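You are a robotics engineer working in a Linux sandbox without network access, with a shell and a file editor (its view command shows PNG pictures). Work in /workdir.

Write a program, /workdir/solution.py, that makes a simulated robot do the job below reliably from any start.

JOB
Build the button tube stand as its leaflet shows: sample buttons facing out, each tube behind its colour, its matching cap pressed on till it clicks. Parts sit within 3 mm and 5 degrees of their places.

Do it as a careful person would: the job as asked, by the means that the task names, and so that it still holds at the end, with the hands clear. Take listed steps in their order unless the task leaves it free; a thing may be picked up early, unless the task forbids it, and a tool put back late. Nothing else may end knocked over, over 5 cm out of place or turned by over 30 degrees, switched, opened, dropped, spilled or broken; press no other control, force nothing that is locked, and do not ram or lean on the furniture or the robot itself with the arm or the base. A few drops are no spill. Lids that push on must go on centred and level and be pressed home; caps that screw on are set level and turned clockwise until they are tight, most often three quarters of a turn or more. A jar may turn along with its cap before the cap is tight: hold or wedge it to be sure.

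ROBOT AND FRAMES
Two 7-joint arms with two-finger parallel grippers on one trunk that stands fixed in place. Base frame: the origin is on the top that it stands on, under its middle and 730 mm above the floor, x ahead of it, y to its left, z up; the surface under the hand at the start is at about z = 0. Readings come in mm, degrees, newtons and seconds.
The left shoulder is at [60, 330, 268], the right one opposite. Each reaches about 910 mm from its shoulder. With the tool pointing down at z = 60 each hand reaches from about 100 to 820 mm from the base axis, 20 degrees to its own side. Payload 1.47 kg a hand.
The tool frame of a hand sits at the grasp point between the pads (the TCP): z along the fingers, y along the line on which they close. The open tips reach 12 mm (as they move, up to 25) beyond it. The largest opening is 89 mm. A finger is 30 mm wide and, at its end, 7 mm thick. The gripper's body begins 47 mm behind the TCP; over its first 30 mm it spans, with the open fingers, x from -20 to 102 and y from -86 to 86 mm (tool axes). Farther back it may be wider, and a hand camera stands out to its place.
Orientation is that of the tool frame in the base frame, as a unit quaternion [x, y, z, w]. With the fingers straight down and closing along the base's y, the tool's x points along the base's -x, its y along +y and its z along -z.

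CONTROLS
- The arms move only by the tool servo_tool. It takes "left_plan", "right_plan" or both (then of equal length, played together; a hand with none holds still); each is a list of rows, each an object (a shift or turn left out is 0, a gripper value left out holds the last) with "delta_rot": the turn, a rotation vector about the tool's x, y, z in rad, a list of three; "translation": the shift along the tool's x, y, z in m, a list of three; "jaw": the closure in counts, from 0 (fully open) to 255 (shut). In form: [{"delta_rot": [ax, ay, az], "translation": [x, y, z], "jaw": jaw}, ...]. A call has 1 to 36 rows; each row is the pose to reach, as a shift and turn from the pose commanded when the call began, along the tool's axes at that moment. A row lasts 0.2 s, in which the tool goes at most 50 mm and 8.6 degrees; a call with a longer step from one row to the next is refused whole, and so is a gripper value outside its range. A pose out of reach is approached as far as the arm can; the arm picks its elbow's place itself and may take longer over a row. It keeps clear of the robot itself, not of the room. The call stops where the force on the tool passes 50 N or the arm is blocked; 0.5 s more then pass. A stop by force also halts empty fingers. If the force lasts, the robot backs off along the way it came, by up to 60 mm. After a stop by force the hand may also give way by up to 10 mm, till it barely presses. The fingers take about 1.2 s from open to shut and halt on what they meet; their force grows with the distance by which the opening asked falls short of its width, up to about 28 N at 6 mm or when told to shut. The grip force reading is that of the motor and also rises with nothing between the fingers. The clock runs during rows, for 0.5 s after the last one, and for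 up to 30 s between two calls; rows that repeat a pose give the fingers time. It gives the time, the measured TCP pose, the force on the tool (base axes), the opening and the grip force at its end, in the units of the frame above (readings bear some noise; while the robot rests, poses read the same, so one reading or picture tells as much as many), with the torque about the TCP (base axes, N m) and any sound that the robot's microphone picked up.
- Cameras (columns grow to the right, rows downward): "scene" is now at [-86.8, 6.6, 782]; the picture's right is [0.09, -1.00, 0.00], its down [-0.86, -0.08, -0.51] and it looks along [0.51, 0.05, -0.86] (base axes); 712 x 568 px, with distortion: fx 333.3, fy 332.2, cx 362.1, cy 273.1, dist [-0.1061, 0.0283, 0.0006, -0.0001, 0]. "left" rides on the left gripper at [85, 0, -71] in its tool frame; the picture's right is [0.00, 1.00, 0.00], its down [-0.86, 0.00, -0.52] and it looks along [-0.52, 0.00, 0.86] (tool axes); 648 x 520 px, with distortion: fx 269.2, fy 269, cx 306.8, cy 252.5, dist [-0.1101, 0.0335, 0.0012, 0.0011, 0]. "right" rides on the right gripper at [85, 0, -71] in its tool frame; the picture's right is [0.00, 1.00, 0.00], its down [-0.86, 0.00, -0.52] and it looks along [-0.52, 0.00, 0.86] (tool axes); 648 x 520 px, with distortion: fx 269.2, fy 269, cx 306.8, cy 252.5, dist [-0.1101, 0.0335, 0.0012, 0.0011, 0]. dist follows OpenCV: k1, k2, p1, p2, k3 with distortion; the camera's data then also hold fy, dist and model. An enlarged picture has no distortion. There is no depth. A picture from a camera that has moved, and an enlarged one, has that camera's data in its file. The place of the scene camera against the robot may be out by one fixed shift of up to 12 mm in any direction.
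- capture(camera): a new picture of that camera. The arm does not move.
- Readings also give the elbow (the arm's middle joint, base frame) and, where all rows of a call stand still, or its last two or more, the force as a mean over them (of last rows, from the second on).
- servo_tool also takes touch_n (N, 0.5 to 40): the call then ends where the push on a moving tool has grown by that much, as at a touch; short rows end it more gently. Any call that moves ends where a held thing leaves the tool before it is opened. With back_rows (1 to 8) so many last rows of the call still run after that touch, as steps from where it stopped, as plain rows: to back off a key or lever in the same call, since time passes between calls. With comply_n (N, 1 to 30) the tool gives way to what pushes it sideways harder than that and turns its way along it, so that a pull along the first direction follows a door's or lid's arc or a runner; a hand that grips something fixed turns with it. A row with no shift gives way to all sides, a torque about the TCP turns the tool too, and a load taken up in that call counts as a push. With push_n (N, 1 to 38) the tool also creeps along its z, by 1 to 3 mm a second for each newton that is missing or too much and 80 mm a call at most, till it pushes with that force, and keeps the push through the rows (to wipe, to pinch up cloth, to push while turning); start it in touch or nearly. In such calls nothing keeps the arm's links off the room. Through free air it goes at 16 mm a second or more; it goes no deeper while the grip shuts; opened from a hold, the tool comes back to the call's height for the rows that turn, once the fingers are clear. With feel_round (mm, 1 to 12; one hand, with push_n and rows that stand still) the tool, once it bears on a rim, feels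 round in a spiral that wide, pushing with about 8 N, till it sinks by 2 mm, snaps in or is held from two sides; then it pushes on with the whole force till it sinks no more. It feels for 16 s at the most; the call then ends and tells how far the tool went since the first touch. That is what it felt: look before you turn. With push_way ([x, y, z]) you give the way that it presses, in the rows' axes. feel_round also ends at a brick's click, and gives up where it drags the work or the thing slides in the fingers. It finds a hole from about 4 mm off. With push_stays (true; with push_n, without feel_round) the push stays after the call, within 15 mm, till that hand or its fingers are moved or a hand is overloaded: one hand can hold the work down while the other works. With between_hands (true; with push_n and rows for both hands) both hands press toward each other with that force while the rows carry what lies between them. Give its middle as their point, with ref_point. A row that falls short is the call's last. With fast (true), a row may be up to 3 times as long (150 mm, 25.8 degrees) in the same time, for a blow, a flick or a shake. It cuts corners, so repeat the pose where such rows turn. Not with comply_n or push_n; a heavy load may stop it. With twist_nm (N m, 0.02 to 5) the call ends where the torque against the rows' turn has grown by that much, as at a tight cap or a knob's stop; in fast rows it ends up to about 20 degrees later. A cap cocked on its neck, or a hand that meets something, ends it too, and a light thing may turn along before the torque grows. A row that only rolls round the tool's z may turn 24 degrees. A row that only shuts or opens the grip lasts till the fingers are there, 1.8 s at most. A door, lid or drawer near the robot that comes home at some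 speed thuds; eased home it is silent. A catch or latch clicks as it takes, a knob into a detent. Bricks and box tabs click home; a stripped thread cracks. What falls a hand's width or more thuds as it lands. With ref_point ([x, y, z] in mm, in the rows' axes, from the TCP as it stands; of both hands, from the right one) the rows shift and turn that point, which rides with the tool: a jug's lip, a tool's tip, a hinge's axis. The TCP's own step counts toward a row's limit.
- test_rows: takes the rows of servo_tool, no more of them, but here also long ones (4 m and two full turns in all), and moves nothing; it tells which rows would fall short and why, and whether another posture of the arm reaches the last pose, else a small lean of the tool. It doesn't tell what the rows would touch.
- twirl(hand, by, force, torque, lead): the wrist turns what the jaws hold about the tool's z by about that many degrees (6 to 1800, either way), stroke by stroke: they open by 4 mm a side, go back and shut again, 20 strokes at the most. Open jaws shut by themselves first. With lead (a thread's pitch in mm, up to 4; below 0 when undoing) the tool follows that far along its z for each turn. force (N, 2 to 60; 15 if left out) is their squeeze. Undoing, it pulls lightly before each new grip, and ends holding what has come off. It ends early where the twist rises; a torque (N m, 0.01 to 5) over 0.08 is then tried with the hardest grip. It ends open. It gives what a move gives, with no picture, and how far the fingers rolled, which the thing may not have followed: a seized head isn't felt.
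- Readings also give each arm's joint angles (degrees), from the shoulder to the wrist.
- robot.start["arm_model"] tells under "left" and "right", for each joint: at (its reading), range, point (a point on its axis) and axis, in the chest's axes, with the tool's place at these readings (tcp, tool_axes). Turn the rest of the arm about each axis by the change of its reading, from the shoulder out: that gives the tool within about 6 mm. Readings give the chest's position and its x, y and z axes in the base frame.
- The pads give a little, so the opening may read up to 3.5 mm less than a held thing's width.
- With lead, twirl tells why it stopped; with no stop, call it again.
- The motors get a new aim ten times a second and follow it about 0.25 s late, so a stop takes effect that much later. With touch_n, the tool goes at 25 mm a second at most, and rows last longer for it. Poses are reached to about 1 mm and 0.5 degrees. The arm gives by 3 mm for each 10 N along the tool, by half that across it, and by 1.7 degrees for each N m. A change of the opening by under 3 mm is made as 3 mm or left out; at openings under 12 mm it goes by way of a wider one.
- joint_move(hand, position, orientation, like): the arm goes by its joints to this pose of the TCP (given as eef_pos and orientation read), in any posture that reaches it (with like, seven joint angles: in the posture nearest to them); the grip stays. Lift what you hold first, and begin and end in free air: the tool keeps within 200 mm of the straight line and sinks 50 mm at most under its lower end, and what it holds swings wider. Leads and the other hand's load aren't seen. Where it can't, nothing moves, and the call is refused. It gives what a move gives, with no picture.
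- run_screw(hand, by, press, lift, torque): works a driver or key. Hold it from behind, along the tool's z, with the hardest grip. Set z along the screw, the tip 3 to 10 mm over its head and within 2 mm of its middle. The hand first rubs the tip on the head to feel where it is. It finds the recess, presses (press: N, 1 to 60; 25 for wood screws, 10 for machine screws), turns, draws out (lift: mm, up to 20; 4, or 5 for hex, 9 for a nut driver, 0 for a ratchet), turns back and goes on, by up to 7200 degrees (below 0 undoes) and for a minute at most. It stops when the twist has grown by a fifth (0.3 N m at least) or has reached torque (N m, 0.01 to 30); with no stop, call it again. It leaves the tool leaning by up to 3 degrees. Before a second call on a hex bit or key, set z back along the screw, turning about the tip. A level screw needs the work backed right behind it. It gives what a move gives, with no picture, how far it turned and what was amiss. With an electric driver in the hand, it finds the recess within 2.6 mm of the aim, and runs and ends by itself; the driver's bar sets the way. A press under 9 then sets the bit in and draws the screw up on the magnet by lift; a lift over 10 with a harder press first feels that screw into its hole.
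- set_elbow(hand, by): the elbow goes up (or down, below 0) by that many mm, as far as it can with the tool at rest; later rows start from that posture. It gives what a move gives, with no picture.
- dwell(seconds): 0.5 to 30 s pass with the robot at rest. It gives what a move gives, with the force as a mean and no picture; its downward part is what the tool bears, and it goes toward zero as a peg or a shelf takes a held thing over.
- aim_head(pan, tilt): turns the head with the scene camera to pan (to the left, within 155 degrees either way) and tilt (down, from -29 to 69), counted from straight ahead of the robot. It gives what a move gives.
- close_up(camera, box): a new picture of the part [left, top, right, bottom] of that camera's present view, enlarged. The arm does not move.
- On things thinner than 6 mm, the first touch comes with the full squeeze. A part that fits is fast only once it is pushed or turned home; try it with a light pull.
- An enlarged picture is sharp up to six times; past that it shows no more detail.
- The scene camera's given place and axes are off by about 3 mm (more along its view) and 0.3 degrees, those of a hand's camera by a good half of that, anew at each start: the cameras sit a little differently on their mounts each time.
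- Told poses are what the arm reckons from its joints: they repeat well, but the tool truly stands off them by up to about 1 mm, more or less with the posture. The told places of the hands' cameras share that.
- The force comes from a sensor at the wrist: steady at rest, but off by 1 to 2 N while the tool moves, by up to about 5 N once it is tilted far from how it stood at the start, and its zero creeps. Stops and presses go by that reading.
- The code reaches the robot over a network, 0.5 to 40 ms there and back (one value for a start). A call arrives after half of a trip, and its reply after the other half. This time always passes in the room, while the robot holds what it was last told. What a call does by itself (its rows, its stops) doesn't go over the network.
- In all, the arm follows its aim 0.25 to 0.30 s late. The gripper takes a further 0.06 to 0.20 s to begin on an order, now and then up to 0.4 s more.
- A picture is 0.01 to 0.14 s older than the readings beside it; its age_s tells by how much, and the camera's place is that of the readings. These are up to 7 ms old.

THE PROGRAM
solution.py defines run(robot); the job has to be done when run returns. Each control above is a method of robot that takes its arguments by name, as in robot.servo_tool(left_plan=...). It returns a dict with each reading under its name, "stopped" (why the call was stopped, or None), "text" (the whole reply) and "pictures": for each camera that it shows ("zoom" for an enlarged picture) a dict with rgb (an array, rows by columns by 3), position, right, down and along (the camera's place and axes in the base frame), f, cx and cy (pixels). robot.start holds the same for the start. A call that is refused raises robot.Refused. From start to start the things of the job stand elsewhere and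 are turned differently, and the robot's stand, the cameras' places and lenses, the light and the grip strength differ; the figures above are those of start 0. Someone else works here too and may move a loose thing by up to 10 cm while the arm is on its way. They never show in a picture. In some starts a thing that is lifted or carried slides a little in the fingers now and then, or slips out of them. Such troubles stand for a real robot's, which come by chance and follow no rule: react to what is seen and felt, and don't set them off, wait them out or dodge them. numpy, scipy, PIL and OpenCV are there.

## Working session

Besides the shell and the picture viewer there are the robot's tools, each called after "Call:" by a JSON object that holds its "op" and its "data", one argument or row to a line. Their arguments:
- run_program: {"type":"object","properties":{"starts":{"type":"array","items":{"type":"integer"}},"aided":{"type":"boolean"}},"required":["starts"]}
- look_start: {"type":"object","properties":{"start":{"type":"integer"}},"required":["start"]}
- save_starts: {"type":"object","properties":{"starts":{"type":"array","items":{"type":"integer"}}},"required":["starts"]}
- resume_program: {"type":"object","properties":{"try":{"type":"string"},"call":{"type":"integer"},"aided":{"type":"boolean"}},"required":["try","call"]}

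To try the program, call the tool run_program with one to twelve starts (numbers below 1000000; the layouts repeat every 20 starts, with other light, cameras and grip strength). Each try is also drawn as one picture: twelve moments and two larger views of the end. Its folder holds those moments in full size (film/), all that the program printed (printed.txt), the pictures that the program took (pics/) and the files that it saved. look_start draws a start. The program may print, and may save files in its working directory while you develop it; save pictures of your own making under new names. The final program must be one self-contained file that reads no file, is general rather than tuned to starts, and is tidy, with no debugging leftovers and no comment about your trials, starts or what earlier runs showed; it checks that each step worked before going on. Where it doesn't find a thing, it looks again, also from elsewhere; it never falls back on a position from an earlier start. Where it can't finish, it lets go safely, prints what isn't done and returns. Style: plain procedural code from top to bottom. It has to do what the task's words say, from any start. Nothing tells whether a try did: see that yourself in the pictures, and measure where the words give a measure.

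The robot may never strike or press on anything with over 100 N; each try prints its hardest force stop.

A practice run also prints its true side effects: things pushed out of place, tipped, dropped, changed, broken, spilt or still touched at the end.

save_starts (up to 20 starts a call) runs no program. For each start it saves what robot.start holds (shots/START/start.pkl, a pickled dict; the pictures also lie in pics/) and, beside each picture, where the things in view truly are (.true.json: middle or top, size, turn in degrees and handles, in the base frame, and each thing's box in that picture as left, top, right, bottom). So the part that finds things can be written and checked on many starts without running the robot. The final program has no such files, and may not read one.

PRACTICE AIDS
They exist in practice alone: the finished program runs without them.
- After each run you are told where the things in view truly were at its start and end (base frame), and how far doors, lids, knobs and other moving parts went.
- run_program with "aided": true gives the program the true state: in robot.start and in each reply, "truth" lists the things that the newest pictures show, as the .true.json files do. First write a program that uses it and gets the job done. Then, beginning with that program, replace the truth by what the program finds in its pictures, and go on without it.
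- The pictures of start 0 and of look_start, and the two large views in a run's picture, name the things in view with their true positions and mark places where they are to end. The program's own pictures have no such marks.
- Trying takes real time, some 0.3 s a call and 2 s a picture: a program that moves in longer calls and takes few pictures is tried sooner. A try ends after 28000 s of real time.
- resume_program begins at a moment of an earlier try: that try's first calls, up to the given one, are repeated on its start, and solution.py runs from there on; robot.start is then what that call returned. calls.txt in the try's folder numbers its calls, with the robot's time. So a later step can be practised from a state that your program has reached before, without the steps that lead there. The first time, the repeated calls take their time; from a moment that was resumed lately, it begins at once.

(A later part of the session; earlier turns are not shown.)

```bash
cd /workdir && cat src/p2_view* src/p3_find*
```

```text
# ---------------------------------------------------------------- pictures

def view_of(picture, tool=None, mount=CAMERA_PLACE, opening=0):
    """A picture with its camera; a hand's camera is placed from the tool's position."""
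    u, _, v = np.linalg.svd(np.array([picture[key] for key in ("right", "down", "along")], float))
    view = SimpleNamespace(
        axes=u @ v, eye=np.array(picture["position"], float), tool=None, hand=[], looks={},
        focal=np.array([picture["f"], picture.get("fy", picture["f"])]),
        centre=np.array([picture["cx"], picture["cy"]]), lens=np.array(picture.get("dist", [0.0] * 5), float),
        rgb=cv2.GaussianBlur(np.asarray(picture["rgb"], np.float32), (0, 0), 0.8))
    rows, columns = view.rgb.shape[:2]
    grid = np.dstack(np.meshgrid(np.arange(1.5, columns, 4), np.arange(1.5, rows, 4)))
    view.rays = rays(view, grid.reshape(-1, 2))
    view.grid = grid.shape[:2]
    if tool is not None:
        view.tool = pose_at(tool[:3, 3], view.axes.T @ CAMERA_AXES)
        view.eye = carry_points(view.tool, mount)
        blocks = hand_blocks(opening)[:4] + [((-22, 38), (0, 86), (-77, -46))]
        view.hand = moved_solids(block_model(blocks, 50), view.tool, 1.0)
    view.open = ~covered(view, view.hand)
    view.grey, view.on_mat = mat_colour(view)
    return view


def mat_colour(view):
    """The grey of the mat as it is lit round each pixel, and how much mat lies round it."""
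    small = cv2.resize(view.rgb, view.grid[::-1], interpolation=cv2.INTER_AREA) + 1
    places = on_level(view, view.rays, MAT)[:, :2]
    mat = ((places > WORK_AREA[0]) & (places < WORK_AREA[1])).all(1).reshape(view.grid)
    mat &= cv2.resize(view.open.astype(np.uint8), view.grid[::-1]) > 0
    pale = mat & (np.ptp(small, axis=2) < 0.2 * small.max(2)) & (small.max(2) > 45)
    grey = np.median(small[pale], axis=0) if pale.sum() > 100 else np.full(3, 130.0)
    ratio = small / grey
    mat &= (np.ptp(ratio, axis=2) < 0.08 * ratio.max(2)) & (np.abs(np.log(ratio.mean(2))) < 0.35)
    sums = cv2.GaussianBlur(np.dstack([small * mat[..., None], mat]).astype(np.float32), (0, 0), 9)
    sums = cv2.resize(sums, view.rgb.shape[1::-1])
    return (sums[..., :3] + 0.02 * grey) / (sums[..., 3:] + 0.02), sums[..., 3]


def on_level(view, sights, heights):
    """Where lines of sight come down to those heights."""
    return view.eye + sights * ((heights - view.eye[2]) / np.minimum(sights[:, 2], -0.01))[:, None]


def project(view, points):
    seen = (points - view.eye) @ view.axes.T
    flat = seen[..., :2] / np.maximum(seen[..., 2:], 1)
    if view.lens.any():
        k1, k2, p1, p2, k3 = view.lens
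        square = np.minimum((flat * flat).sum(-1, keepdims=True), 9)
        sideways = 2 * (flat @ [p2, p1])[..., None]
        flat = flat * (1 + square * (k1 + square * (k2 + square * k3)) + sideways) + square * [p2, p1]
    return flat * view.focal + view.centre


def rays(view, pixels):
    lens = np.array([[view.focal[0], 0, view.centre[0]], [0, view.focal[1], view.centre[1]], [0, 0, 1]])
    flat = cv2.undistortPointsIter(pixels[:, None].astype(float), lens, view.lens, None, None, (1, 12, 0))[:, 0]
    return unit(np.c_[flat, np.ones(len(flat))] @ view.axes)


def covered(view, solids):
    """The pixels that show one of the solids."""
    mask = hidden(view.eye, view.eye + 2000 * view.rays, solids).reshape(view.grid)
    return cv2.resize(mask.astype(np.float32), view.rgb.shape[1::-1]) > 0.3


def pixels_of(view, points):
    """Row and column of each point, and whether the picture shows that place."""
    column, row = np.moveaxis(np.rint(project(view, points)), -1, 0)
    rows, columns = view.open.shape
    at = np.clip(row, 0, rows - 1).astype(int), np.clip(column, 0, columns - 1).astype(int)
    return at, (row == at[0]) & (column == at[1]) & view.open[at]


def ramp(value, zero, one):
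    return np.clip((value - zero) / (one - zero), 0, 1)


def likeness(view, colour):
    """How much each pixel looks like that colour (0 to 1), judged against the grey mat."""
    if colour not in view.looks:
        hue, strength, light = cv2.split(cv2.cvtColor((view.rgb / view.grey).astype(np.float32), cv2.COLOR_RGB2HSV))
        off = np.abs((hue - HUES.get(colour, 0) + 180) % 360 - 180)
        if colour == "white":
            ivory = ramp(off, 55, 35) * ramp(strength, 0.025, 0.06) * ramp(light, 0.55, 0.8)
            like = np.maximum(0.8 * ivory, ramp(light, 1.1, 1.4)) * ramp(strength, 0.22, 0.14)
        elif colour == "black":
            like = ramp(light, 0.9, 0.55) * ramp(strength * light, 0.2, 0.12)
        elif colour == "brown":
            like = ramp(off, 22, 12) * ramp(strength, 0.15, 0.28) * ramp(light, 1.7, 1.2)
        elif colour == "orange":
            like = ramp(off, 16, 8) * ramp(strength, 0.3, 0.58) * ramp(light, 0.45, 0.8)
        else:
            like = ramp(off, 30, 18) * ramp(strength, 0.1, 0.28) * ramp(light, 0.15, 0.3)
        view.looks[colour] = like
    return view.looks[colour]


# ---------------------------------------------------------------- matching models to pictures

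def outline_score(shape, poses, view, like, reach):
    """For each pose: is the part's colour just inside its outline, and another just outside?"""
    point, way, first, second, out = np.moveaxis(shape.edges, 1, 0)
    eyes = np.einsum("nji,nj->ni", poses[:, :3, :3], view.eye - poses[:, :3, 3])
    pose, edge = np.nonzero((eyes @ first.T > (first * point).sum(1)) != (eyes @ second.T > (second * point).sum(1)))
    across = unit(np.cross(way[edge], point[edge] - eyes[pose]))
    across *= reach * np.sign(np.einsum("ni,ni->n", across, out[edge]))[:, None]
    turns = poses[pose, :3, :3]
    places = np.einsum("nij,nj->ni", turns, point[edge]) + poses[pose, :3, 3]
    across = np.einsum("nij,nj->ni", turns, across)
    (inner, inner_seen), (outer, outer_seen) = pixels_of(view, places - across), pixels_of(view, places + across)
    inside, outside = view.rgb[inner], view.rgb[outer]
    contrast = ramp(np.abs(inside - outside).sum(1) / (inside + outside + 10).sum(1), 0.02, 0.14)
    seen = inner_seen & outer_seen
    merit = like[inner] * (0.2 + 0.8 * contrast) * (1 - 0.3 * like[outer])
    return np.array([np.bincount(pose, merit * seen, len(poses)), np.bincount(pose, 0.4 + 0.6 * seen, len(poses))])


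def jostled(poses, slack, dice, axes=None):
    """The poses, shifted along and turned about some of the axes (else their level ones) by about slack."""
    axes = level_axes(poses) if axes is None else axes
    noise = dice.normal(size=(len(poses), 6)) * slack * (dice.random((len(poses), 6)) < 0.6)
    shifts, turns = (axes @ noise[:, :3, None])[..., 0], (axes @ noise[:, 3:, None])[..., 0]
    result = poses.copy()
    result[:, :3, 3] += shifts
    result[:, :3, :3] = Rotation.from_rotvec(turns, degrees=True).as_matrix() @ poses[:, :3, :3]
    return result


def scores_of(kind, poses, views, likes, reach=1.5):
    total, count = sum(outline_score(model(kind, False), poses, *both, reach) for both in zip(views, likes))
    return total / count


def best_match(kind, guesses, views, likes, slack, axes=None):
    """Breeds the guessed poses toward the one that fits the pictures best: (pose, score)."""
    dice = np.random.default_rng(0)
    poses = guesses
    for reach, scale in ((4, 1), (4, 1), (3, 1), (3, 0.7), (3, 0.5), (2.5, 0.3), (2, 0.2), (1.5, 0.1), (1.5, 0)):
        scores = scores_of(kind, poses, views, likes, reach)
        poses = poses[np.argsort(-scores)[:max(8, int(50 * scale))]]
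        young = jostled(np.repeat(poses, 400 // len(poses), 0), np.multiply(slack, scale), dice, axes)
        poses = np.concatenate([poses, young])
    return poses[0], scores.max()


def edge_offsets(shape, pose, view, others, reach):
    """Visible edge points, the way across each, how far off the picture's edge lies, its clearness and blur."""
    point, way, first, second, _ = np.moveaxis(shape.edges @ pose[:3, :3].T, 1, 0)
    point = point + pose[:3, 3]
    sight = unit(view.eye - point)
    faces = [(normal * sight).sum(1) > 0 for normal in (first, second)]
    keep = np.where((first * second).sum(1) > 0.8, faces[0] != faces[1], faces[0] | faces[1])
    keep &= ~hidden(view.eye, point, moved_solids(shape, pose, -0.2) + others)
    point, across = point[keep], unit(np.cross(way, sight))[keep]
    pixel = np.linalg.norm(point - view.eye, axis=1) / view.focal[0]
    steps = np.linspace(-1, 1, 31)
    span = np.maximum(reach, 3 * pixel)
    track = project(view, point[:, None] + (span[:, None] * steps)[..., None] * across[:, None]).astype(np.float32)
    keep = ((track > 1) & (track < np.subtract(view.rgb.shape[1::-1], 2))).all((1, 2))
    if not keep.any():
        return point[keep], across[keep], span[keep], span[keep], span[keep]
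    point, across, pixel, span, track = point[keep], across[keep], pixel[keep], span[keep], track[keep]
    colours = cv2.remap(view.rgb, track, None, cv2.INTER_CUBIC)
    slope = np.linalg.norm(gaussian_filter1d(colours, 1.2, axis=1, order=1, mode="nearest"), axis=2)
    slope *= (15 * pixel / span / (colours.mean((1, 2)) + 15))[:, None]
    peaks = (slope[:, 1:-1] > slope[:, :-2]) & (slope[:, 1:-1] >= slope[:, 2:])
    merit = peaks * np.sqrt(slope[:, 1:-1]) * np.exp(-1.5 * steps[1:-1] ** 2)
    best, index = merit.argmax(1) + 1, np.arange(len(point))
    before, top, after = (slope[index, best + k] for k in (-1, 0, 1))
    offset = span * (steps[best] + np.clip((before - after) / np.minimum(before - 2 * top + after, -1e-9), -1, 1) / 30)
    return point, across, offset, peaks.any(1) * ramp(top, 0.015, 0.08), 0.3 + pixel


def edges_in(shape, pose, views, others, reach):
    found = [edge_offsets(shape, pose, view, others + view.hand, reach) for view in views]
    return [np.concatenate(column) for column in zip(*found)]


def support(shape, pose, views, others, normal=(0, 0, 0)):
    """The share of a model's edges that the pictures bear out; with a normal, of those that place it in that plane."""
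    _, across, offset, clear, blur = edges_in(shape, pose, views, others, 1.5)
    weight = 1.1 - (across @ normal) ** 2
    return (weight * clear * np.exp(-(offset / blur / 0.7) ** 2)).sum() / (weight.sum() + 3)


def fit(shape, pose, views, others, slack, axes=np.eye(3), prior=None, reaches=(2.5, 1.8, 1.2, 0.8, 0.8)):
    """Moves a model onto the edges in the pictures, held to the prior by slack."""
    prior = pose if prior is None else prior
    both = np.kron(np.eye(2), axes)
    pull = both @ np.diag((np.maximum(slack, 1e-3) * np.repeat([1, np.pi / 180], 3)) ** -2.0) @ both.T
    for reach in reaches:
        point, across, offset, clear, blur = edges_in(shape, pose, views, others, reach)
        slopes = np.c_[across, np.cross(point - pose[:3, 3], across)]
        back = np.r_[prior[:3, 3] - pose[:3, 3], Rotation.from_matrix(prior[:3, :3] @ pose[:3, :3].T).as_rotvec()]
        change = np.zeros(6)
        for tolerance in (reach, reach / 2, reach / 4, reach / 4):
            trust = slopes.T * clear / blur ** 2 / (1 + ((offset - slopes @ change) / tolerance) ** 2) / 4
            change = np.linalg.solve(trust @ slopes + pull, trust @ offset + pull @ back)
        pose = pose_at(pose[:3, 3] + change[:3], Rotation.from_rotvec(change[3:]).as_matrix() @ pose[:3, :3])
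    return pose


# ---------------------------------------------------------------- finding parts in pictures

def solids_of(parts, but=None, grow=0.0):
    return [solid for part in parts if part is not but and part.pose is not None
            for solid in moved_solids(model(part.kind, False), part.pose, grow)]


def evidence(part, parts, view):
    """The part's colour in a picture, less what other parts explain; doubtful off the mat."""
    alike = [other for other in parts if other.colour == part.colour]
    large = [other for other in parts if other.kind in LONG]
    return (likeness(view, part.colour) * view.open * ~covered(view, solids_of(alike, part, 3))
            * (1 - 0.4 * covered(view, solids_of(large, part, 1))) * (0.4 + 0.6 * ramp(view.on_mat, 0.05, 0.2)))


def guesses_in(view, like, rotation, heights, dice):
    """Poses on the patches of colour in a picture, turned along the patches' borders."""
    patches = cv2.morphologyEx((like > 0.3).astype(np.uint8), cv2.MORPH_OPEN, np.ones((2, 2)))
    if not patches.any():
        return np.zeros((0, 4, 4))
    places = on_level(view, rays(view, dice.choice(np.argwhere(patches)[:, ::-1], len(heights))), heights)
    borders = np.vstack(cv2.findContours(patches, cv2.RETR_LIST, cv2.CHAIN_APPROX_NONE)[0])[:, 0]
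    first = dice.integers(len(borders), size=len(heights))
    second = (first + dice.integers(10, 80, len(heights))) % len(borders)
    chords = on_level(view, rays(view, borders[second]), heights) - on_level(view, rays(view, borders[first]), heights)
    poses = np.tile(np.eye(4), (len(heights), 1, 1))
    poses[:, :3, :3] = spin("z", np.degrees(np.arctan2(chords[:, 0], -chords[:, 1]))) @ rotation
    poses[:, :3, 3] = places
    return poses[((places[:, :2] > WORK_AREA[0]) & (places[:, :2] < WORK_AREA[1])).all(1)]


def flat_slack(part, pose, shift, turn):
    """Slack for a part that only slides and turns on what it rests on."""
    return np.array([shift, shift, 0, 0, 0, 0 if part.kind in ROUND and abs(pose[2, 2]) > 0.95 else turn])


def best_fit(part, parts, views, starts, slack):
    """Fits the part from each of these poses: the one that the pictures bear out best, and its support."""
    shape, others = model(part.kind), solids_of(parts, part)
    poses = [fit(shape, start, views, others, slack) for start in starts]
    return max(((pose, support(shape, pose, views, others)) for pose in poses), key=lambda entry: entry[1])


def search(part, parts, views, fallen=False):
    """The pose that fits the pictures best, and its merit; a fallen part may also lean or lie on other things."""
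    dice = np.random.default_rng(0)
    likes = [evidence(part, parts, view) for view in views]
    count = 3000 if fallen or part.colour in ("brown", "white", "black") else 600
    found = [(None, 0)]
    for (axis, angle, height), raised in product(STANCES[part.kind][:None if fallen else 1], {False, fallen}):
        heights = height + raised * 80 * dice.random(count) ** 2
        guesses = np.concatenate([guesses_in(*both, spin(axis, angle), heights, dice) for both in zip(views, likes)])
        if not len(guesses):
            continue
        tilts = np.array([0, 0, 0, 4, 20, 0] if part.kind in LONG else [0, 0, 0, 20, 20, 0]) * raised
        slack = np.add([4, 35, 4 * raised, 0, 0, 1.5] if part.kind in LONG else [4, 4, 4 * raised, 0, 0, 15], tilts / 2)
        pose, score = best_match(part.kind, jostled(guesses, tilts, dice), views, likes, slack)
        slack = np.full(6, 3.0) if raised else flat_slack(part, pose, 3, 2)
        starts = [right_way_round(part, pose, views)] if part.kind == "strip" else [pose]
        pose, share = best_fit(part, parts, views, starts, slack)
        found.append((pose, np.sqrt(score * share) * (0.95 if raised else 1)))
    return max(found, key=lambda entry: entry[1])


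def track(part, parts, views, shift=2.0):
    """The pose of a part near where it is thought to be, or None if it is not seen there."""
    likes = [likeness(view, part.colour) for view in views]
    turn = 0.4 if part.kind in LONG else 3
    match, score = best_match(part.kind, part.pose[None], views, likes, flat_slack(part, part.pose, shift, turn))
    starts = [match, part.pose]
    if part.kind not in LONG:
        starts += [shifted(part.pose, (x, y, 0)) for x, y in circle(5, 4)]
    pose, share = best_fit(part, parts, views, starts, flat_slack(part, match, 3, 2))
    return pose if score > 0.08 and share > SEEN[part.kind] else None


def samples_on(pose, views):
    """The colour of each sample button of a strip at that pose, and how well each matches."""
    spots = carry_points(pose, [[(-6, at + y, 5 + z) for y, z in circle(12, 8)] for at in ROW])
    table = np.zeros((len(ROW), len(COLOURS)))
    weight = 0.1
    for view in views:
        at, seen = pixels_of(view, spots)
        facing = ramp(unit(pose[:3, 3] - view.eye) @ pose[:3, 0], 0, 0.4)
        table += facing * np.transpose([(likeness(view, colour)[at] * seen).mean(1) for colour in COLOURS])
        weight += facing * seen.mean()
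    places, colours = linear_sum_assignment(-table)
    return [COLOURS[index] for index in colours], table[places, colours] / max(weight, 1)


def right_way_round(strip, pose, views):
    """Turns and slides a pose of the strip so that it has the sample buttons where they are seen.

    A strip that shows no buttons lies on them, and a fall doesn't swap its ends.
    """
    def merit(candidate):
        as_before = strip.pose is not None and candidate[:3, 1] @ strip.pose[:3, 1] > 0
        return (samples_on(candidate, views)[1].sum() + 2 * (candidate[2, 0] > 0.5) + as_before
                + 3 * min(candidate[2, 2], 0) - gap(candidate, pose)[0] / 100)

    turns = [np.eye(3)] + [spin(axis, 180) for axis in "xyz"]
    return max((pose @ pose_at((0, along, 0), turn) for turn in turns for along in range(-20, 21, 2)), key=merit)


def camera_mount(picture, tool, opening):
    """The place of a hand's camera in the tool frame, from the finger tips in its picture."""
    view = view_of(picture, tool, CAMERA_PLACE, opening)
    view.hand = []
    tips = block_model(hand_blocks(opening)[:1], 1.5)
    point, _, first, second, _ = np.moveaxis(tips.edges, 1, 0)
    facing = [(normal * (CAMERA_PLACE - point)).sum(1) > 0 for normal in (first, second)]
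    tips.edges = tips.edges[(facing[0] != facing[1]) & (point[:, 2] > -4)]
    axes = view.tool[:3, :3]
    seen = fit(tips, view.tool, [view], [], [3, 3, 3, 0, 0, 0], axes, reaches=(5, 4, 3, 2, 1.2, 0.8))
    return CAMERA_PLACE - (seen - view.tool)[:3, 3] @ axes + (0.7, 0, -1.3)  # the tips' edges are rounded off
```

```bash
cd /workdir && cat src/p4_move* src/p5_look*
```

```text
# ---------------------------------------------------------------- moving the hands

def command(job, control, **arguments):
    reply = getattr(job.robot, control)(**arguments)
    if "left_eef_pos" in reply:
        job.now = reply
        job.heard += str(reply.get("heard", ""))
    return reply


def tool_of(job, hand):
    return pose_at(job.now[hand + "_eef_pos"], Rotation.from_quat(job.now[hand + "_orientation"]).as_matrix())


def width_of(job, hand):
    return job.now[hand + "_gripper_width"]


def jaw_counts(opening):
    return round(np.interp(opening, [0, 26, 46.7, 68.1, 88.8], [255, 180, 120, 60, 0]))


def downward(heading):
    """Fingers down; the camera is on the right at heading 90, ahead at 180 and on the left at 270."""
    return spin("z", heading) @ np.diag([-1.0, 1.0, -1.0])


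def heading_of(tool):
    return np.degrees(np.arctan2(-tool[0, 1], tool[1, 1])) % 360


def play(job, hand, rows, goal, **options):
    """Plays rows that end at the goal and keeps track of the commanded pose.

    A small miss is mostly the arm's scatter; a large one means that the commanded pose is elsewhere.
    """
    command(job, "servo_tool", **{hand + "_plan": rows}, **options)
    miss = np.linalg.inv(goal) @ tool_of(job, hand)
    shift, turn = miss[:3, 3], Rotation.from_matrix(miss[:3, :3]).as_rotvec(degrees=True)
    shift = shift * (0.25 + 0.75 * ramp(np.linalg.norm(shift), 0.8, 1.6))
    turn = turn * (0.25 + 0.75 * ramp(np.linalg.norm(turn), 0.4, 0.8))
    job.aims[hand] = goal @ pose_at(shift, Rotation.from_rotvec(turn, degrees=True).as_matrix())


def move(job, hand, goal, step=40, opening=None, **options):
    """Moves in a straight line; True if the hand got there."""
    way = np.linalg.inv(job.aims[hand]) @ goal
    shift, turn = way[:3, 3], Rotation.from_matrix(way[:3, :3]).as_rotvec()
    count = min(36, int(max(np.linalg.norm(shift) / step, np.degrees(np.linalg.norm(turn)) / 8)) + 1)
    rows = [{"translation": list(shift * share / 1000), "delta_rot": list(turn * share)}
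            for share in np.arange(1, count + 1) / count]
    if opening is not None:
        rows[0]["jaw"] = jaw_counts(opening)
        rows += [{**rows[-1]}] * max(0, int(abs(opening - width_of(job, hand)) / 14) - count)
    play(job, hand, rows, goal, **options)
    return gap(goal, tool_of(job, hand))[0] < (3 if job.now["stopped"] else 8)


def settle(job, hand, goal, **options):
    """Moves as exactly as the arm can; True if the hand got there."""
    for _ in range(3):
        if not move(job, hand, goal, **options):
            return False
        distance, angle = gap(goal, tool_of(job, hand))
        if distance < 1 and angle < 0.5:
            break
    return True


def set_jaws(job, hand, opening):
    command(job, "servo_tool", **{hand + "_plan": [{"jaw": jaw_counts(opening)}]})


def easy_posture(hand, tool):
    """Joint angles near those that reach the pose with the elbow up."""
    side = SIDE[hand]
    x, y, z = tool[:3, 3] - 246.7 * tool[:3, 2] - (60, side * 330, 268.2)
    swivel, out = -side * np.degrees(np.arctan2(y, x)), np.hypot(x, y) - 76
    upper, lower, span = np.hypot(52.5, 293), np.hypot(77.5, 342.5), np.hypot(out, z)
    lift = np.arctan2(out, z) - np.arccos(np.clip((upper ** 2 + span ** 2 - lower ** 2) / (2 * upper * span), -1, 1))
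    bend = np.arccos(np.clip((span ** 2 - upper ** 2 - lower ** 2) / (2 * upper * lower), -1, 1))
    shoulder, forearm = np.degrees([lift - np.arctan2(52.5, 293), lift + bend + np.arctan2(77.5, 342.5)])
    roll = (swivel + side * heading_of(tool)) % 360 - 180
    return [float(angle) for angle in (swivel, shoulder, 0, forearm - shoulder, 0, 180 - forearm, roll)]


def swing(job, hand, goal):
    """Goes by the joints, through free air, into an easy posture at the goal."""
    command(job, "joint_move", hand=hand, position=list(goal[:3, 3]), like=easy_posture(hand, goal),
            orientation=list(Rotation.from_matrix(goal[:3, :3]).as_quat()))
    job.aims[hand] = tool_of(job, hand) if job.now["stopped"] else goal


def rise(job, hand, height):
    if job.aims[hand][2, 3] < height - 5:
        move(job, hand, at_height(job.aims[hand], height), 25)


def park(job, hand):
    if hand not in job.parked:
        rise(job, hand, TRAVEL + 50)
        swing(job, hand, pose_at((300, SIDE[hand] * 450, 330), downward(180 - SIDE[hand] * 90)))
        job.parked.add(hand)


def travel(job, hand, goal, opening=None):
    """Takes an empty hand over the kit and down to the goal; True if it got there."""
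    park(job, OTHER[hand])
    far = hand in job.parked or gap(job.aims[hand], goal)[1] > 100
    height = TRAVEL + 50 * far
    above = at_height(goal, max(goal[2, 3], height))
    rise(job, hand, height)
    if far:
        job.parked.discard(hand)
        swing(job, hand, above)
        above = at_height(goal, max(goal[2, 3], TRAVEL))
    arrived = move(job, hand, above, opening=opening)
    return arrived and (goal[2, 3] >= TRAVEL or move(job, hand, goal, touch_n=6))


def hand_for(*poses):
    """The hand that has all of these places best within its reach."""
    def strain(hand):
        spans = [np.hypot(pose[0, 3] - 60, pose[1, 3] - SIDE[hand] * 330) for pose in poses]
        return max(215 - min(spans), max(spans) - 640)
    return min(SIDE, key=strain)


# ---------------------------------------------------------------- looking round

def look(job, hand):
    picture = command(job, "capture", camera=hand)["pictures"][hand]
    return view_of(picture, tool_of(job, hand), job.mounts[hand], width_of(job, hand))


def look_down(job, place, height):
    """A picture from the hand that gets over that place best."""
    tool = pose_at((np.clip(place[0], 270, 500), place[1], height), downward(180))
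    hand = hand_for(tool)
    travel(job, hand, tool)
    return look(job, hand)


def overview(job, place, half_sizes):
    """The scene camera's enlarged picture of the room round a place."""
    corners = project(job.scene, place + np.array(list(product((-1, 1), repeat=3))) * half_sizes)
    size = np.array(job.scene.rgb.shape[1::-1])
    box = np.r_[np.clip(corners.min(0), 0, size - 60), np.clip(corners.max(0), 60, size)]
    view = view_of(command(job, "close_up", camera="scene", box=list(box))["pictures"]["zoom"])
    view.eye += job.scene_shift
    return view


def find_base(job):
    """Finds the base with the scene camera, turning the head if need be."""
    for pan in (None, 0, 35, -35):
        if pan is not None:
            command(job, "aim_head", pan=pan, tilt=58)
        job.scene = view_of(command(job, "capture", camera="scene")["pictures"]["scene"])
        pose, merit = search(job.base, [], [job.scene])
        if merit > FOUND["base"]:
            job.base.pose = pose
            return True
    return False


def align_cameras(job, scene, views):
    """Measures the base with the hands' cameras and sets the scene camera's place by it."""
    in_scene = job.base.pose = search(job.base, [], [scene])[0]
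    job.base.pose = track(job.base, [], views, 8)
    if job.base.pose is None:
        return False
    in_scene = pose_at(in_scene[:3, 3], job.base.pose[:3, :3])
    in_scene = fit(model("base"), in_scene, [scene], [], [10, 10, 10, 0, 0, 0])
    job.scene_shift = (job.base.pose - in_scene)[:3, 3]
    scene.eye += job.scene_shift
    return True


def read_samples(job):
    """Gives each tube and cap the place behind the sample button of its colour."""
    strip = job.strip
    views = [overview(job, strip.pose[:3, 3], (60, 160, 30))]
    for _ in range(2):
        colours, matches = samples_on(strip.pose, views)
        if np.sort(matches)[1] > 0.25:
            for part in job.parts:
                if part.kind in ROUND:
                    part.seat[1, 3] = ROW[colours.index(part.colour)]
            return True
        views += [look_down(job, carry_points(strip.pose, (x, 0, 0)) - (85, 0, 0), 200) for x in (-90, 90)]
        strip.pose = right_way_round(strip, strip.pose, views)
    return False


def survey(job):
    """Finds all parts and works out their seats."""
    for hand in SIDE:
        park(job, hand)
    if not find_base(job):
        return False
    middle = job.base.pose[:3, 3] + (100, 0, 0)
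    scene = overview(job, middle, (200, 470, 40))
    views = [look_down(job, middle + (0, y, 0), 300) for y in (250, -250)]
    if not align_cameras(job, scene, views):
        return False
    for part in sorted(job.parts[1:], key=lambda part: part.kind in ("end", "tube")):
        pose, merit = search(part, job.parts, [scene] + views)
        if merit > FOUND[part.kind]:
            part.pose = pose
        elif not relocate(job, part):
            return False
        part.home = part.pose
    first, second = job.ends
    if (first.pose - second.pose)[:3, 3] @ job.base.pose[:3, 1] < 0:
        first.seat, second.seat = second.seat, first.seat
    job.back = max(part.pose[0, 3] for part in job.parts) + 50
    return read_samples(job)


def relocate(job, part):
    """Looks for a part from several places: round its last one, then all over the table."""
    middle = job.base.pose[:3, 3] + (100, 0, 0)
    rounds = [[middle + (x, y, 0) for y in (330, 110, -110, -330)] for x in (0, -70)]
    if part.pose is not None:
        rounds.insert(0, [part.pose[:3, 3] + (0, y, 0) for y in (100, -100)])
    for places in rounds:
        views = [look_down(job, place, 240) for place in places]
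        for hand in SIDE:
            park(job, hand)
        views.append(overview(job, np.mean(places, 0) * (1, 1, 0), (160, 120 * len(places), 50)))
        pose, merit = search(part, job.parts, views, fallen=True)
        if merit > FOUND[part.kind]:
            part.pose = pose
            return True
    print("I can't find the", part.name)
    return False
```

```bash
cd /workdir && cat src/p6_pick* src/p7_place* src/p8_run*
```

```text
# ---------------------------------------------------------------- taking a part

def obstacles(job, part):
    return np.vstack([carry_points(other.pose, outside(other.kind)) for other in job.parts if other is not part])


def clearance(tool, opening, points):
    """How far the hand stays from the points, on its way in along its fingers too."""
    local = (points - tool[:3, 3]) @ tool[:3, :3]
    x, y, z = local[:, 0], np.abs(local[:, 1]), local[:, 2]
    return min(np.linalg.norm(np.maximum(0, [np.maximum(xs[0] - x, x - xs[1]), y - ys[1], z - zs[1]]), axis=0).min()
               for xs, ys, zs in hand_blocks(opening))


def lowest_point(tool, opening):
    corners = [(x, side * y, z) for block in hand_blocks(opening) for x, y, z in product(*block) for side in (1, -1)]
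    return carry_points(tool, corners)[:, 2].min()


def top_grips(kind):
    """The tool's poses, in the part's frame, in which the part can be set into the stand."""
    return [pose_at(HANDLING[kind].point, downward(heading)) for heading in HANDLING[kind].headings]


def best_grip(job, part, grips, width, opening):
    """The grip that is clearest of the neighbours, the mat and the leaflet behind the kit, or None."""
    points = obstacles(job, part)
    points = points[np.linalg.norm(points - part.pose[:3, 3], axis=1) < 300]
    leaflet = [(job.back + 0.58 * z, part.pose[1, 3] + y, z) for y in range(-150, 151, 15) for z in range(0, 261, 13)]
    ranked = []
    for grip in grips:
        tool = part.pose @ grip
        off_heading = abs(heading_of(tool) - 180) - 90
        if lean(tool, -1) < 55 and off_heading < 20 and lowest_point(tool, width) > MAT + 0.5:
            room = clearance(tool, opening, np.vstack([points, (0, 0, -1000)]))
            merit = min(room, 10) + min(clearance(tool, opening, np.array(leaflet)), 10) / 3
            merit -= max(off_heading, 0) / 4 + lean(tool, -1) / 10 + abs(heading_of(tool) - 90) / 100
            merit -= 6 * sum(gap(tool, other)[0] < 10 and gap(tool, other)[1] < 25 for other in part.failed_grips)
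            ranked.append((merit, grip))
    return max(ranked, key=lambda entry: entry[0])[1] if ranked else None


def close_on(job, hand, part, grip, width):
    """Shuts the fingers on a part; True if they hold something of its width."""
    short = (np.linalg.inv(part.pose @ grip) @ tool_of(job, hand))[2, 3]
    set_jaws(job, hand, 0)
    if abs(width_of(job, hand) - width) > 3.5:
        return False
    held = np.linalg.inv(grip @ pose_at((0, 0, short)))
    job.hold = SimpleNamespace(hand=hand, part=part, pose=held, width=width)
    return True


def pick(job, part, hand, grip, width, opening):
    """Looks at the part once more from close by and grips it; True if it is in the hand."""
    back = pose_at((0, 0, -HOVER))
    if not travel(job, hand, part.pose @ grip @ back, opening):
        part.failed_grips.append(part.pose @ grip)
        return False
    pose, score = track(part, job.parts, [look(job, hand)])
    if score < SEEN[part.kind] or gap(pose, part.pose)[0] > 10:
        return False
    part.pose = pose
    move(job, hand, pose @ grip @ back)
    if move(job, hand, pose @ grip, touch_n=6) and close_on(job, hand, part, grip, width):
        return True
    part.failed_grips.append(pose @ grip)
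    set_jaws(job, hand, opening)
    move(job, hand, pose @ grip @ back)
    return False


def take(job, part):
    """Gets a part into a hand, in a grip in which it can be set in."""
    handling = HANDLING[part.kind]
    grip = best_grip(job, part, top_grips(part.kind), handling.width, handling.opening)
    if grip is None:
        return False
    hand = hand_for(part.pose, seat_of(job, part))
    return pick(job, part, hand, grip, handling.width, handling.opening)


# ---------------------------------------------------------------- setting a part in

def seat_of(job, part):
    """Where the part belongs: on the base, in the plate's hole or on its tube, as these stand."""
    return part.carrier.pose @ np.linalg.inv(part.carrier.seat) @ part.seat


def still_held(job):
    """Keeps the held part's pose up to date, and notes when it has slipped out."""
    hold = job.hold
    hold.part.pose = tool_of(job, hold.hand) @ hold.pose
    if "left the tool" in (job.now["stopped"] or ""):
        command(job, "dwell", seconds=1)
    if abs(width_of(job, hold.hand) - hold.width) > 3.5:
        job.hold = None
    return job.hold is not None


def carry(job, pose, mover=move, **options):
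    """Takes the held part to that pose; True if it got there and is still held."""
    arrived = mover(job, job.hold.hand, pose @ np.linalg.inv(job.hold.pose), **options)
    return still_held(job) and arrived


def carrying_height(job, part, start, end):
    """The height at which the part passes over all that stands near the way between two poses."""
    points = obstacles(job, part)
    start, way = start[:2, 3], (end - start)[:2, 3]
    along = np.clip((points[:, :2] - start) @ way / (way @ way + 1), 0, 1)
    near = np.linalg.norm(points[:, :2] - start - along[:, None] * way, axis=1) < max(SIZES[part.kind][:2]) / 2 + 25
    below = -(outside(part.kind) @ part.pose[2, :3]).min()
    return np.max(points[near, 2], initial=MAT + 22) + 11 + max(below, SIZES[part.kind][2] / 2)


def turned_seat(job, part):
    """The part's seat, turned as the part's shape allows so that the hand has an easy heading."""
    if part.kind == "strip":
        return seat_of(job, part)
    wanted = heading_of(job.base.pose) % 180 + 90 if part.kind in ROUND else heading_of(job.aims[job.hold.hand])
    wanted = wanted - 180 if part.kind in ROUND and wanted > 225 else wanted
    turns = np.arange(0, 360, 2) if part.kind in ROUND else (0, 180)
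    seats = [seat_of(job, part) @ pose_at(rotation=spin("z", turn)) for turn in turns]
    return min(seats, key=lambda seat: abs(heading_of(seat @ np.linalg.inv(job.hold.pose)) - wanted))


def bring(job, part):
    """Lifts the held part and takes it beside its seat, over the free mat as far as may be."""
    seat, axes = turned_seat(job, part), job.base.pose[:3, :3]
    beside = shifted(seat, axes @ (*HANDLING[part.kind].aside, 0))
    stops = [shifted(beside, axes @ (62, 0, 0))] * (part.kind in ROUND) + [beside]
    height = max(carrying_height(job, part, start, end) for start, end in zip([part.pose] + stops, stops))
    height = max(height, seat[2, 3] + HANDLING[part.kind].depth + 8)
    if not carry(job, at_height(part.pose, height), step=20):
        return False
    if gap(part.pose, seat)[1] > 120:
        tool = pose_at(job.aims[job.hold.hand][:3, 3], downward(180))
        stops.insert(0, tool @ job.hold.pose)
    return all(carry(job, at_height(stop, height), step=30) for stop in stops)


def measure_hold(job, view):
    """Measures how the part sits between the fingers, which centre it but may let it slide down."""
    shape, axes = model(job.hold.part.kind), view.tool[:3, :3]
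    ranked = []
    for aside, down in product((0, -3, 3), (0, 3, 6, 9, 12, 15)):
        start = shifted(view.tool @ job.hold.pose, axes @ (aside, 0, down))
        pose = fit(shape, start, [view], [], [1.2, 0.1, 1 if down else 0.3, 0.05, 0.2, 0.05], axes)
        ranked.append((support(shape, pose, [view], [], axes[:, 1]) - 0.3 * bool(down) - 0.2 * bool(aside), pose))
    job.hold.part.pose = max(ranked, key=lambda entry: entry[0])[1]
    job.hold.pose = np.linalg.inv(view.tool) @ job.hold.part.pose


def measure_stand(job, view, part):
    """Measures where the stand is, and the tube if the part is a cap; False if it is not seen."""
    frame = job.plate if job.plate.seated else job.base
    pose, score = track(frame, job.parts, [view], 1.5)
    if score < SEEN[frame.kind]:
        return False
    change = pose @ np.linalg.inv(frame.pose)
    for other in job.parts:
        if other.seated:
            other.pose = change @ other.pose
    if part.kind == "cap":
        tube = part.carrier
        tube.pose = fit(model("tube"), seat_of(job, tube), [view], solids_of(job.parts, tube), [1, 1, 0, 0, 0, 0])
    return True


def feel_round(job, width):
    hand = job.hold.hand
    play(job, hand, [{}] * 2, job.aims[hand], push_n=8, feel_round=width)
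    return still_held(job)


def lower_into(job, part, seat):
    """Lowers the held part by touch; on a rim it pushes harder, then feels round. True if its seat has it."""
    def height():
        return part.pose[2, 3] - seat[2, 3]

    for feels_left in (2, 1, 0):
        for force in (5, 12):
            if job.hold and height() > HOME[part.kind]:
                carry(job, at_height(job.aims[job.hold.hand] @ job.hold.pose, seat[2, 3] - 3), step=20, touch_n=force)
        before = height()
        if not (job.hold and feels_left and before > HOME[part.kind] and feel_round(job, 4) and height() < before - 2):
            break
    return job.hold is not None and height() < HANDLING[part.kind].depth - 4


def hook_in_strip(job, strip, seat):
    """Dips one corner of the strip into the groove, slides it to the groove's end and levels the strip."""
    end = np.sign(job.hold.pose[0, 1])
    corner = pose_at((0, 140 * end, -22))

    def strip_at(side, along, up, pitch):
        return seat @ corner @ pose_at((side, along * end, up), spin("x", -pitch * end)) @ np.linalg.inv(corner)

    if not carry(job, strip_at(0, -3.5, 22, 3), settle, step=15):
        return False
    if not carry(job, strip_at(0, -3.5, 6, 3), step=20, touch_n=4) and not (job.hold and feel_round(job, 3)):
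        return False
    side = (np.linalg.inv(seat) @ strip.pose)[0, 3]
    for pose, force in ((strip_at(side, 1.3, 4, 3), 6), (strip_at(side, 0.5, 2, 0), 8)):
        if job.hold:
            carry(job, pose, touch_n=force)
    return job.hold is not None


def press_cap(job):
    """Presses the held cap till it clicks, and takes the load off again."""
    hand = job.hold.hand
    resting = job.aims[hand]
    if "snap" not in job.heard:
        move(job, hand, shifted(resting, (0, 0, -13)), 20, touch_n=22)
    if job.now[hand + "_wrist_force"][2] > 6:
        move(job, hand, shifted(job.aims[hand], (0, 0, 3)))


def press_with_tips(job, hand, cap):
    """Presses on top of a cap with the shut fingers."""
    above = at_height(pose_at(cap.pose[:3, 3], job.aims[hand][:3, :3]), TRAVEL)
    move(job, hand, above, opening=0)
    move(job, hand, at_height(above, cap.pose[2, 3] + 18), 20, touch_n=32)
    move(job, hand, above, 20)


def let_go(job):
    hold, job.hold = job.hold, None
    set_jaws(job, hold.hand, 15 if hold.part.kind == "strip" else hold.width + 14)
    move(job, hold.hand, job.aims[hold.hand] @ pose_at((0, 0, -HOVER - 10)), 20)


def set_in(job, part):
    """Sets the held part into its seat and lets go of it; True if it went home."""
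    hand = job.hold.hand
    for _ in range(2):
        if not bring(job, part):
            return False
        view = look(job, hand)
        measure_hold(job, view)
        if not measure_stand(job, view, part):
            return False
        seat, job.heard = turned_seat(job, part), ""
        if part.kind == "strip":
            ready = carry(job, at_height(seat, part.pose[2, 3])) and hook_in_strip(job, part, seat)
        else:
            ready = carry(job, at_height(seat, part.pose[2, 3]), settle)
        if ready and lower_into(job, part, seat):
            if part.kind == "cap":
                press_cap(job)
            let_go(job)
            part.pose = seat
            if part.kind == "cap" and "snap" not in job.heard:
                press_with_tips(job, hand, part)
            return True
        if not job.hold:
            return False
    return False


def put_back(job):
    """Sets the held part down, by touch, where it first stood."""
    part = job.hold.part
    home = pose_at(part.home[:3, 3], level_axes(part.pose))
    height = carrying_height(job, part, part.pose, home)
    if carry(job, at_height(part.pose, height), step=20):
        carry(job, at_height(home, height), step=30)
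    if job.hold:
        carry(job, at_height(part.pose, home[2, 3] - 15), step=20, touch_n=5)
    if job.hold:
        let_go(job)


# ---------------------------------------------------------------- the job

FOUND = {"base": 0.3, "end": 0.2, "plate": 0.3, "strip": 0.3, "tube": 0.12, "cap": 0.2}
SEEN = {"base": 0.1, "end": 0.1, "plate": 0.1, "strip": 0.1, "tube": 0.08, "cap": 0.1}
HOME = {"end": 2.5, "plate": 2.5, "strip": 2.5, "tube": 3, "cap": 4.3}


def new_part(name, kind, colour, seat, carrier):
    """A part with its seat in the base's frame, and the part that carries it there."""
    return SimpleNamespace(name=name, kind=kind, colour=colour, seat=pose_at(seat), carrier=carrier,
                           pose=None, home=None, seated=carrier is None, failed_grips=[])


def new_job(robot):
    base = new_part("base", "base", "brown", (0, 0, 0), None)
    ends = [new_part("end piece", "end", "brown", (12, y, 35), base) for y in (153, -153)]
    plate = new_part("holed plate", "plate", "brown", (12, 0, 57), base)
    strip = new_part("sample strip", "strip", "white", (-34, 0, 20), base)
    tubes = [new_part(colour + " tube", "tube", colour, (12, 0, 43), plate) for colour in COLOURS]
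    caps = [new_part(tube.colour + " cap", "cap", tube.colour, (12, 0, 86), tube) for tube in tubes]
    job = SimpleNamespace(robot=robot, now=robot.start, heard="", hold=None, parked=set(), scene_shift=np.zeros(3),
                          base=base, ends=ends, plate=plate, strip=strip, parts=[base, *ends, plate, strip, *tubes, *caps])
    job.aims = {hand: tool_of(job, hand) for hand in SIDE}
    job.mounts = {hand: camera_mount(robot.start["pictures"][hand], job.aims[hand], width_of(job, hand)) for hand in SIDE}
    return job


def check_seated(job, part, hand):
    """Whether a picture shows the part in its seat."""
    view = look(job, hand)
    if not measure_stand(job, view, part):
        return False
    part.pose = seat_of(job, part)
    return support(model(part.kind), part.pose, [view], solids_of(job.parts, part)) > 0.1


def build_in(job, part):
    """Takes a part, sets it in and checks it; after a mishap, finds it anew and tries again."""
    for _ in range(3):
        if take(job, part):
            hand = job.hold.hand
            if set_in(job, part) and check_seated(job, part, hand):
                return True
        if job.hold:
            put_back(job)
        if not relocate(job, part):
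            return False
    return False


def run(robot):
    job = new_job(robot)
    if survey(job):
        for part in job.parts[1:]:
            part.seated = build_in(job, part)
            if not part.seated:
                break
    for hand in SIDE:
        park(job, hand)
    missing = [part.name for part in job.parts if not part.seated]
    print("Not done: " + ", ".join(missing) if missing else "The stand is built.")
```

```bash
cd /workdir && cat dev/wrap.py dev/h.py dev/t20.py
```

```text
# ======== dev wrapper
import pickle as _pk, builtins as _bi, time as _tm, traceback as _tb
np.set_printoptions(precision=2,suppress=True,linewidth=220)
_log=open('log.txt','w'); _D={'n':0,'T':{},'job':None,'tag':''}
def _p(*a): _bi.print(*a,file=_log,flush=True)
def _e(p): return Rotation.from_matrix(p[:3,:3]).as_euler('xyz',degrees=True)
def _tn(part): return {'base':'tube stand base','plate':'holed plate','strip':'sample strip','end':'end piece','tube':part.colour+' button tube','cap':part.colour+' tube cap'}[part.kind]
def _truth(part,pose=None):
    pose=part.pose if pose is None else pose
    L=[t for t in _D.get('truth',[]) if t['name']==_tn(part)]
    if not L or pose is None: return None
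    return min(L,key=lambda t:np.linalg.norm(pose[:3,3]-t['centre']))
def _err(part,pose=None):
    pose=part.pose if pose is None else pose
    t=_truth(part,pose)
    if t is None: return 'no truth'
    c=carry_points(pose,(-2,0,0)) if part.kind=='strip' else pose[:3,3]
    return f"err {c-t['centre']} yaw {(_e(pose)[2]-t['yaw'])%180-90 if part.kind not in ROUND else 0:.2f} tilt {lean(pose):.1f}/{t['tilt']}"
_command=command
def command(job,control,**a):
    _D['job']=job
    if job.now['clock']>_D.get('cap',800): raise SystemError('time cap')
    try: r=_command(job,control,**a)
    except Exception as x: _p('   REFUSED',control,str(x)[:300]); raise
    _D['calls']=_D.get('calls',0)+1
    if 'truth' in r and control in('capture','close_up'): _D['truth']=r['truth']
    if control in('capture','close_up'):
        _D['n']+=1; pic=dict(list(r['pictures'].values())[0]); cam=a['camera']
        who=[f.name for f in _tb.extract_stack()][-5:-1]; who=[w for w in who if w not in('look','overview','look_down','g','run','build_in','take')][-1]
        st={k:v for k,v in vars(job).items() if k not in('robot','scene','now')}
        st['now']={k:v for k,v in job.now.items() if k not in('pictures','text','truth','arm_model')}
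        name=f"{_D['n']:03d}_{_D['tag']}_{who}_{cam}"
        _pk.dump({'pic':pic,'cam':cam,'job':st,'truth':r.get('truth'),'part':_D.get('index')},open(name+'.pkl','wb')); _p('   pic',_D['calls'],name)
    elif 'left_eef_pos' in r:
        hs=[h for h in SIDE if h+'_plan' in a or a.get('hand')==h]
        for h in hs:
            t=tool_of(job,h); o={k:v for k,v in a.items() if k in('touch_n','feel_round','push_n')}
            _p(f"  {_D['calls']} {h[0]} {r['clock']} {control[:5]} at {t[:3,3]} hd {heading_of(t):.1f} ln {lean(t,-1):.1f} F {r[h+'_wrist_force']} w {width_of(job,h)} J {np.round(r[h+'_joint angles']).astype(int)}",o or '',(r['stopped'] or '')[:70],r.get('heard',''))
    return r
def _wrap(name,after):
    f=globals()[name]
    def g(*a,**k):
        r=f(*a,**k)
        try: after(r,*a,**k)
        except Exception: _p('LOGERR',_tb.format_exc())
        return r
    globals()[name]=g
_wrap('search',lambda r,part,*a,**k:_p('   search',part.name,f'score {r[1]:.2f}',None if r[0] is None else r[0][:3,3],_err(part,r[0])))
_wrap('track',lambda r,part,parts,views,*a,**k:_p('   track',part.name,f'score {r[1]:.2f} sup {support(model(part.kind),r[0],views,solids_of(parts,part)):.2f} moved',(r[0]-part.pose)[:3,3],_err(part,r[0])))
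_wrap('measure_hold',lambda r,job,v:_p('   hold',job.hold.part.name,job.hold.pose[:3,3],_err(job.hold.part)))
_wrap('measure_stand',lambda r,job,v,part:_p('   stand',r,part.carrier.name,part.carrier.pose[:3,3],_err(part.carrier)))
_wrap('read_samples',lambda r,job:_p('   samples',r,getattr(job,'samples',None),'shift',job.scene_shift,job.mounts))
for _n in('take','set_in','check_seated','relocate','lower_into'): _wrap(_n,lambda r,job,part,*a,_n=_n:None if r and _n!='relocate' else _p('   !!',_n,part.name,r))
_wrap('check_seated',lambda r,job,part,*a:_p('   check',part.name,r,_err(part)))
_wrap('feel_round',lambda r,job,w:_p('   RIM',_D['tag']))
_build_in=build_in
def build_in(job,part):
    _D['tag']=part.name.replace(' ','_'); _D['index']=[p is part for p in job.parts].index(True); _p('==',part.name)
    return _build_in(job,part)
_run=run
def run(robot):
    try: _run(robot)
    except Exception: _p('CRASH',_tb.format_exc()); _bi.print('CRASH',_tb.format_exc()[-300:]); return
    _D['tag']='final'; job=_D['job']; command(job,'close_up',camera='scene',box=[float(v) for v in np.r_[project(job.scene,job.base.pose[:3,3])-[110,80],project(job.scene,job.base.pose[:3,3])+[110,50]]])
import pickle,glob,sys,time,json,os,re
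src=''.join(open(f).read() for f in sorted(glob.glob('/workdir/src/p*.py')))
exec(compile(src,'/tmp/all.py','exec')); open('/tmp/all.py','w').write(src)
from PIL import Image
np.set_printoptions(precision=2,suppress=True,linewidth=200)
def load(f): return pickle.load(open(f,'rb'))
def start(s): return load(f'/workdir/shots/{s}/start.pkl')
def tool_in(st,h): return pose_at(st[h+'_eef_pos'],Rotation.from_quat(st[h+'_orientation']).as_matrix())
def draw(view,items,scale=1,box=None):
    im=np.clip(view.rgb,0,255).astype(np.uint8); im=cv2.resize(im,None,fx=scale,fy=scale,interpolation=cv2.INTER_CUBIC)
    for shape,pose,*o in items:
        P,a,off,w,_=edge_offsets(shape,pose,view,(o[0] if o else []),1.0)
        for u in (project(view,P)+.5)*scale-.5: cv2.circle(im,tuple(int(v) for v in np.rint(u*8)),8,(0,255,0),-1,cv2.LINE_AA,3)
    if box is not None: im=im[box[1]*scale:box[3]*scale,box[0]*scale:box[2]*scale]
    return im
def mont(ims,cols,out='/workdir/v.png'):
    W=max(i.shape[1] for i in ims);H=max(i.shape[0] for i in ims); M=np.zeros((H*((len(ims)+cols-1)//cols),W*cols,3),np.uint8)
    for k,i in enumerate(ims): M[(k//cols)*H:(k//cols)*H+i.shape[0],(k%cols)*W:(k%cols)*W+i.shape[1]]=i
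    Image.fromarray(M).save(out)
def eul(p): return Rotation.from_matrix(p[:3,:3]).as_euler('xyz',degrees=True)
def finger_mount(v,opening):
    v.hand=[]
    sh=block_model(hand_blocks(opening)[:1],1.5)
    P,w,a,b,o=np.moveaxis(sh.edges,1,0); e=CAMERA_PLACE-P
    keep=(((a*e).sum(1)>0)!=((b*e).sum(1)>0))&(P[:,2]>-4); sh.edges=sh.edges[keep]
    p=fit(sh,v.tool,[v],[],[3,3,3,0,0,0],v.tool[:3,:3],reaches=(5,4,3,2,1.2,.8))
    return CAMERA_PLACE-(p[:3,3]-v.tool[:3,3])@v.tool[:3,:3]
_m={}
BIAS=np.array([.7,0,-1.3])
def mounts(s):
    if s not in _m:
        st=start(s); _m[s]={h:finger_mount(view_of(st['pictures'][h],tool_in(st,h),opening=st[h+'_gripper_width']),st[h+'_gripper_width'])+BIAS for h in SIDE}
    return _m[s]
def snum(f): return int(re.search(r'start(\d+)',f)[1])
def pview(f,cal=True):
    p=load(f)
    if p['cam']=='scene': v=view_of(p)
    else: v=view_of(p,pose_at(p['tcp'],p['R']),mounts(snum(f))[p['cam']] if cal else CAMERA_PLACE,p['width'])
    v.truth=p.get('truth'); v.cam=p['cam']; v.width=p.get('width'); return v
def tpose(t): return pose_at(t['centre'],spin('z',t['yaw']+90))
def files(k,runs='01[12]'): return sorted(glob.glob(f'/workdir/runs/{runs}_start*/*{k}*.pkl'))
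def rec(f):
    d=load(f); j=SimpleNamespace(**d['job']); cam=d['cam']
    if cam=='scene': v=view_of(d['pic']); v.eye+=j.scene_shift
    else: v=view_of(d['pic'],tool_of(j,cam),j.mounts[cam],width_of(j,cam))
    v.cam=cam; j.truth=d['truth'] or []; j.part=None if d['part'] is None else j.parts[d['part']]
    return j,v
def tn(part): return {'base':'tube stand base','plate':'holed plate','strip':'sample strip','end':'end piece','tube':part.colour+' button tube','cap':part.colour+' tube cap'}[part.kind]
def tru(j,part,pose=None):
    pose=part.pose if pose is None else pose
    L=[t for t in j.truth if t['name']==tn(part)]
    return min(L,key=lambda t:np.linalg.norm(pose[:3,3]-t['centre'])) if L else None
def G(pat): return sorted(glob.glob('/workdir/runs/'+pat+'.pkl'))
def raw(f): return np.asarray(load(f)['pic']['rgb'])
from h import *
for d in sorted(glob.glob('/workdir/runs/01[45]_start*'))[int(sys.argv[1])::2]:
    F=sorted(glob.glob(d+'/00[234]*.pkl')); R=[rec(f) for f in F]; j=R[0][0]; V=[r[1] for r in R]
    j.truth=R[0][0].truth; t0=time.time()
    ok=align_cameras(j,V[0],V[1:]); out=[]
    for p in sorted(j.parts[1:], key=lambda part: part.kind in ("end", "tube")):
        p.pose,m=search(p,j.parts,V); t=tru(j,p)
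        c=carry_points(p.pose,(-2,0,0)) if p.kind=='strip' else p.pose[:3,3]
        e=np.linalg.norm((c-t['centre'])[:2]) if t else -1
        out.append(f"{p.colour[:3]}{p.kind[0]} {m:.2f}"+(f"({e:.1f})" if e>2.5 else '')+(f"{(c-t['centre'])[:2].round(1)}" if p.kind=='strip' else ''))
    vs=rec(glob.glob(d+'/*read_samples*')[0])[1]
    print(d[-7:],ok,round(time.time()-t0),*out,samples_on(j.strip.pose,[vs])[1],flush=True)
```

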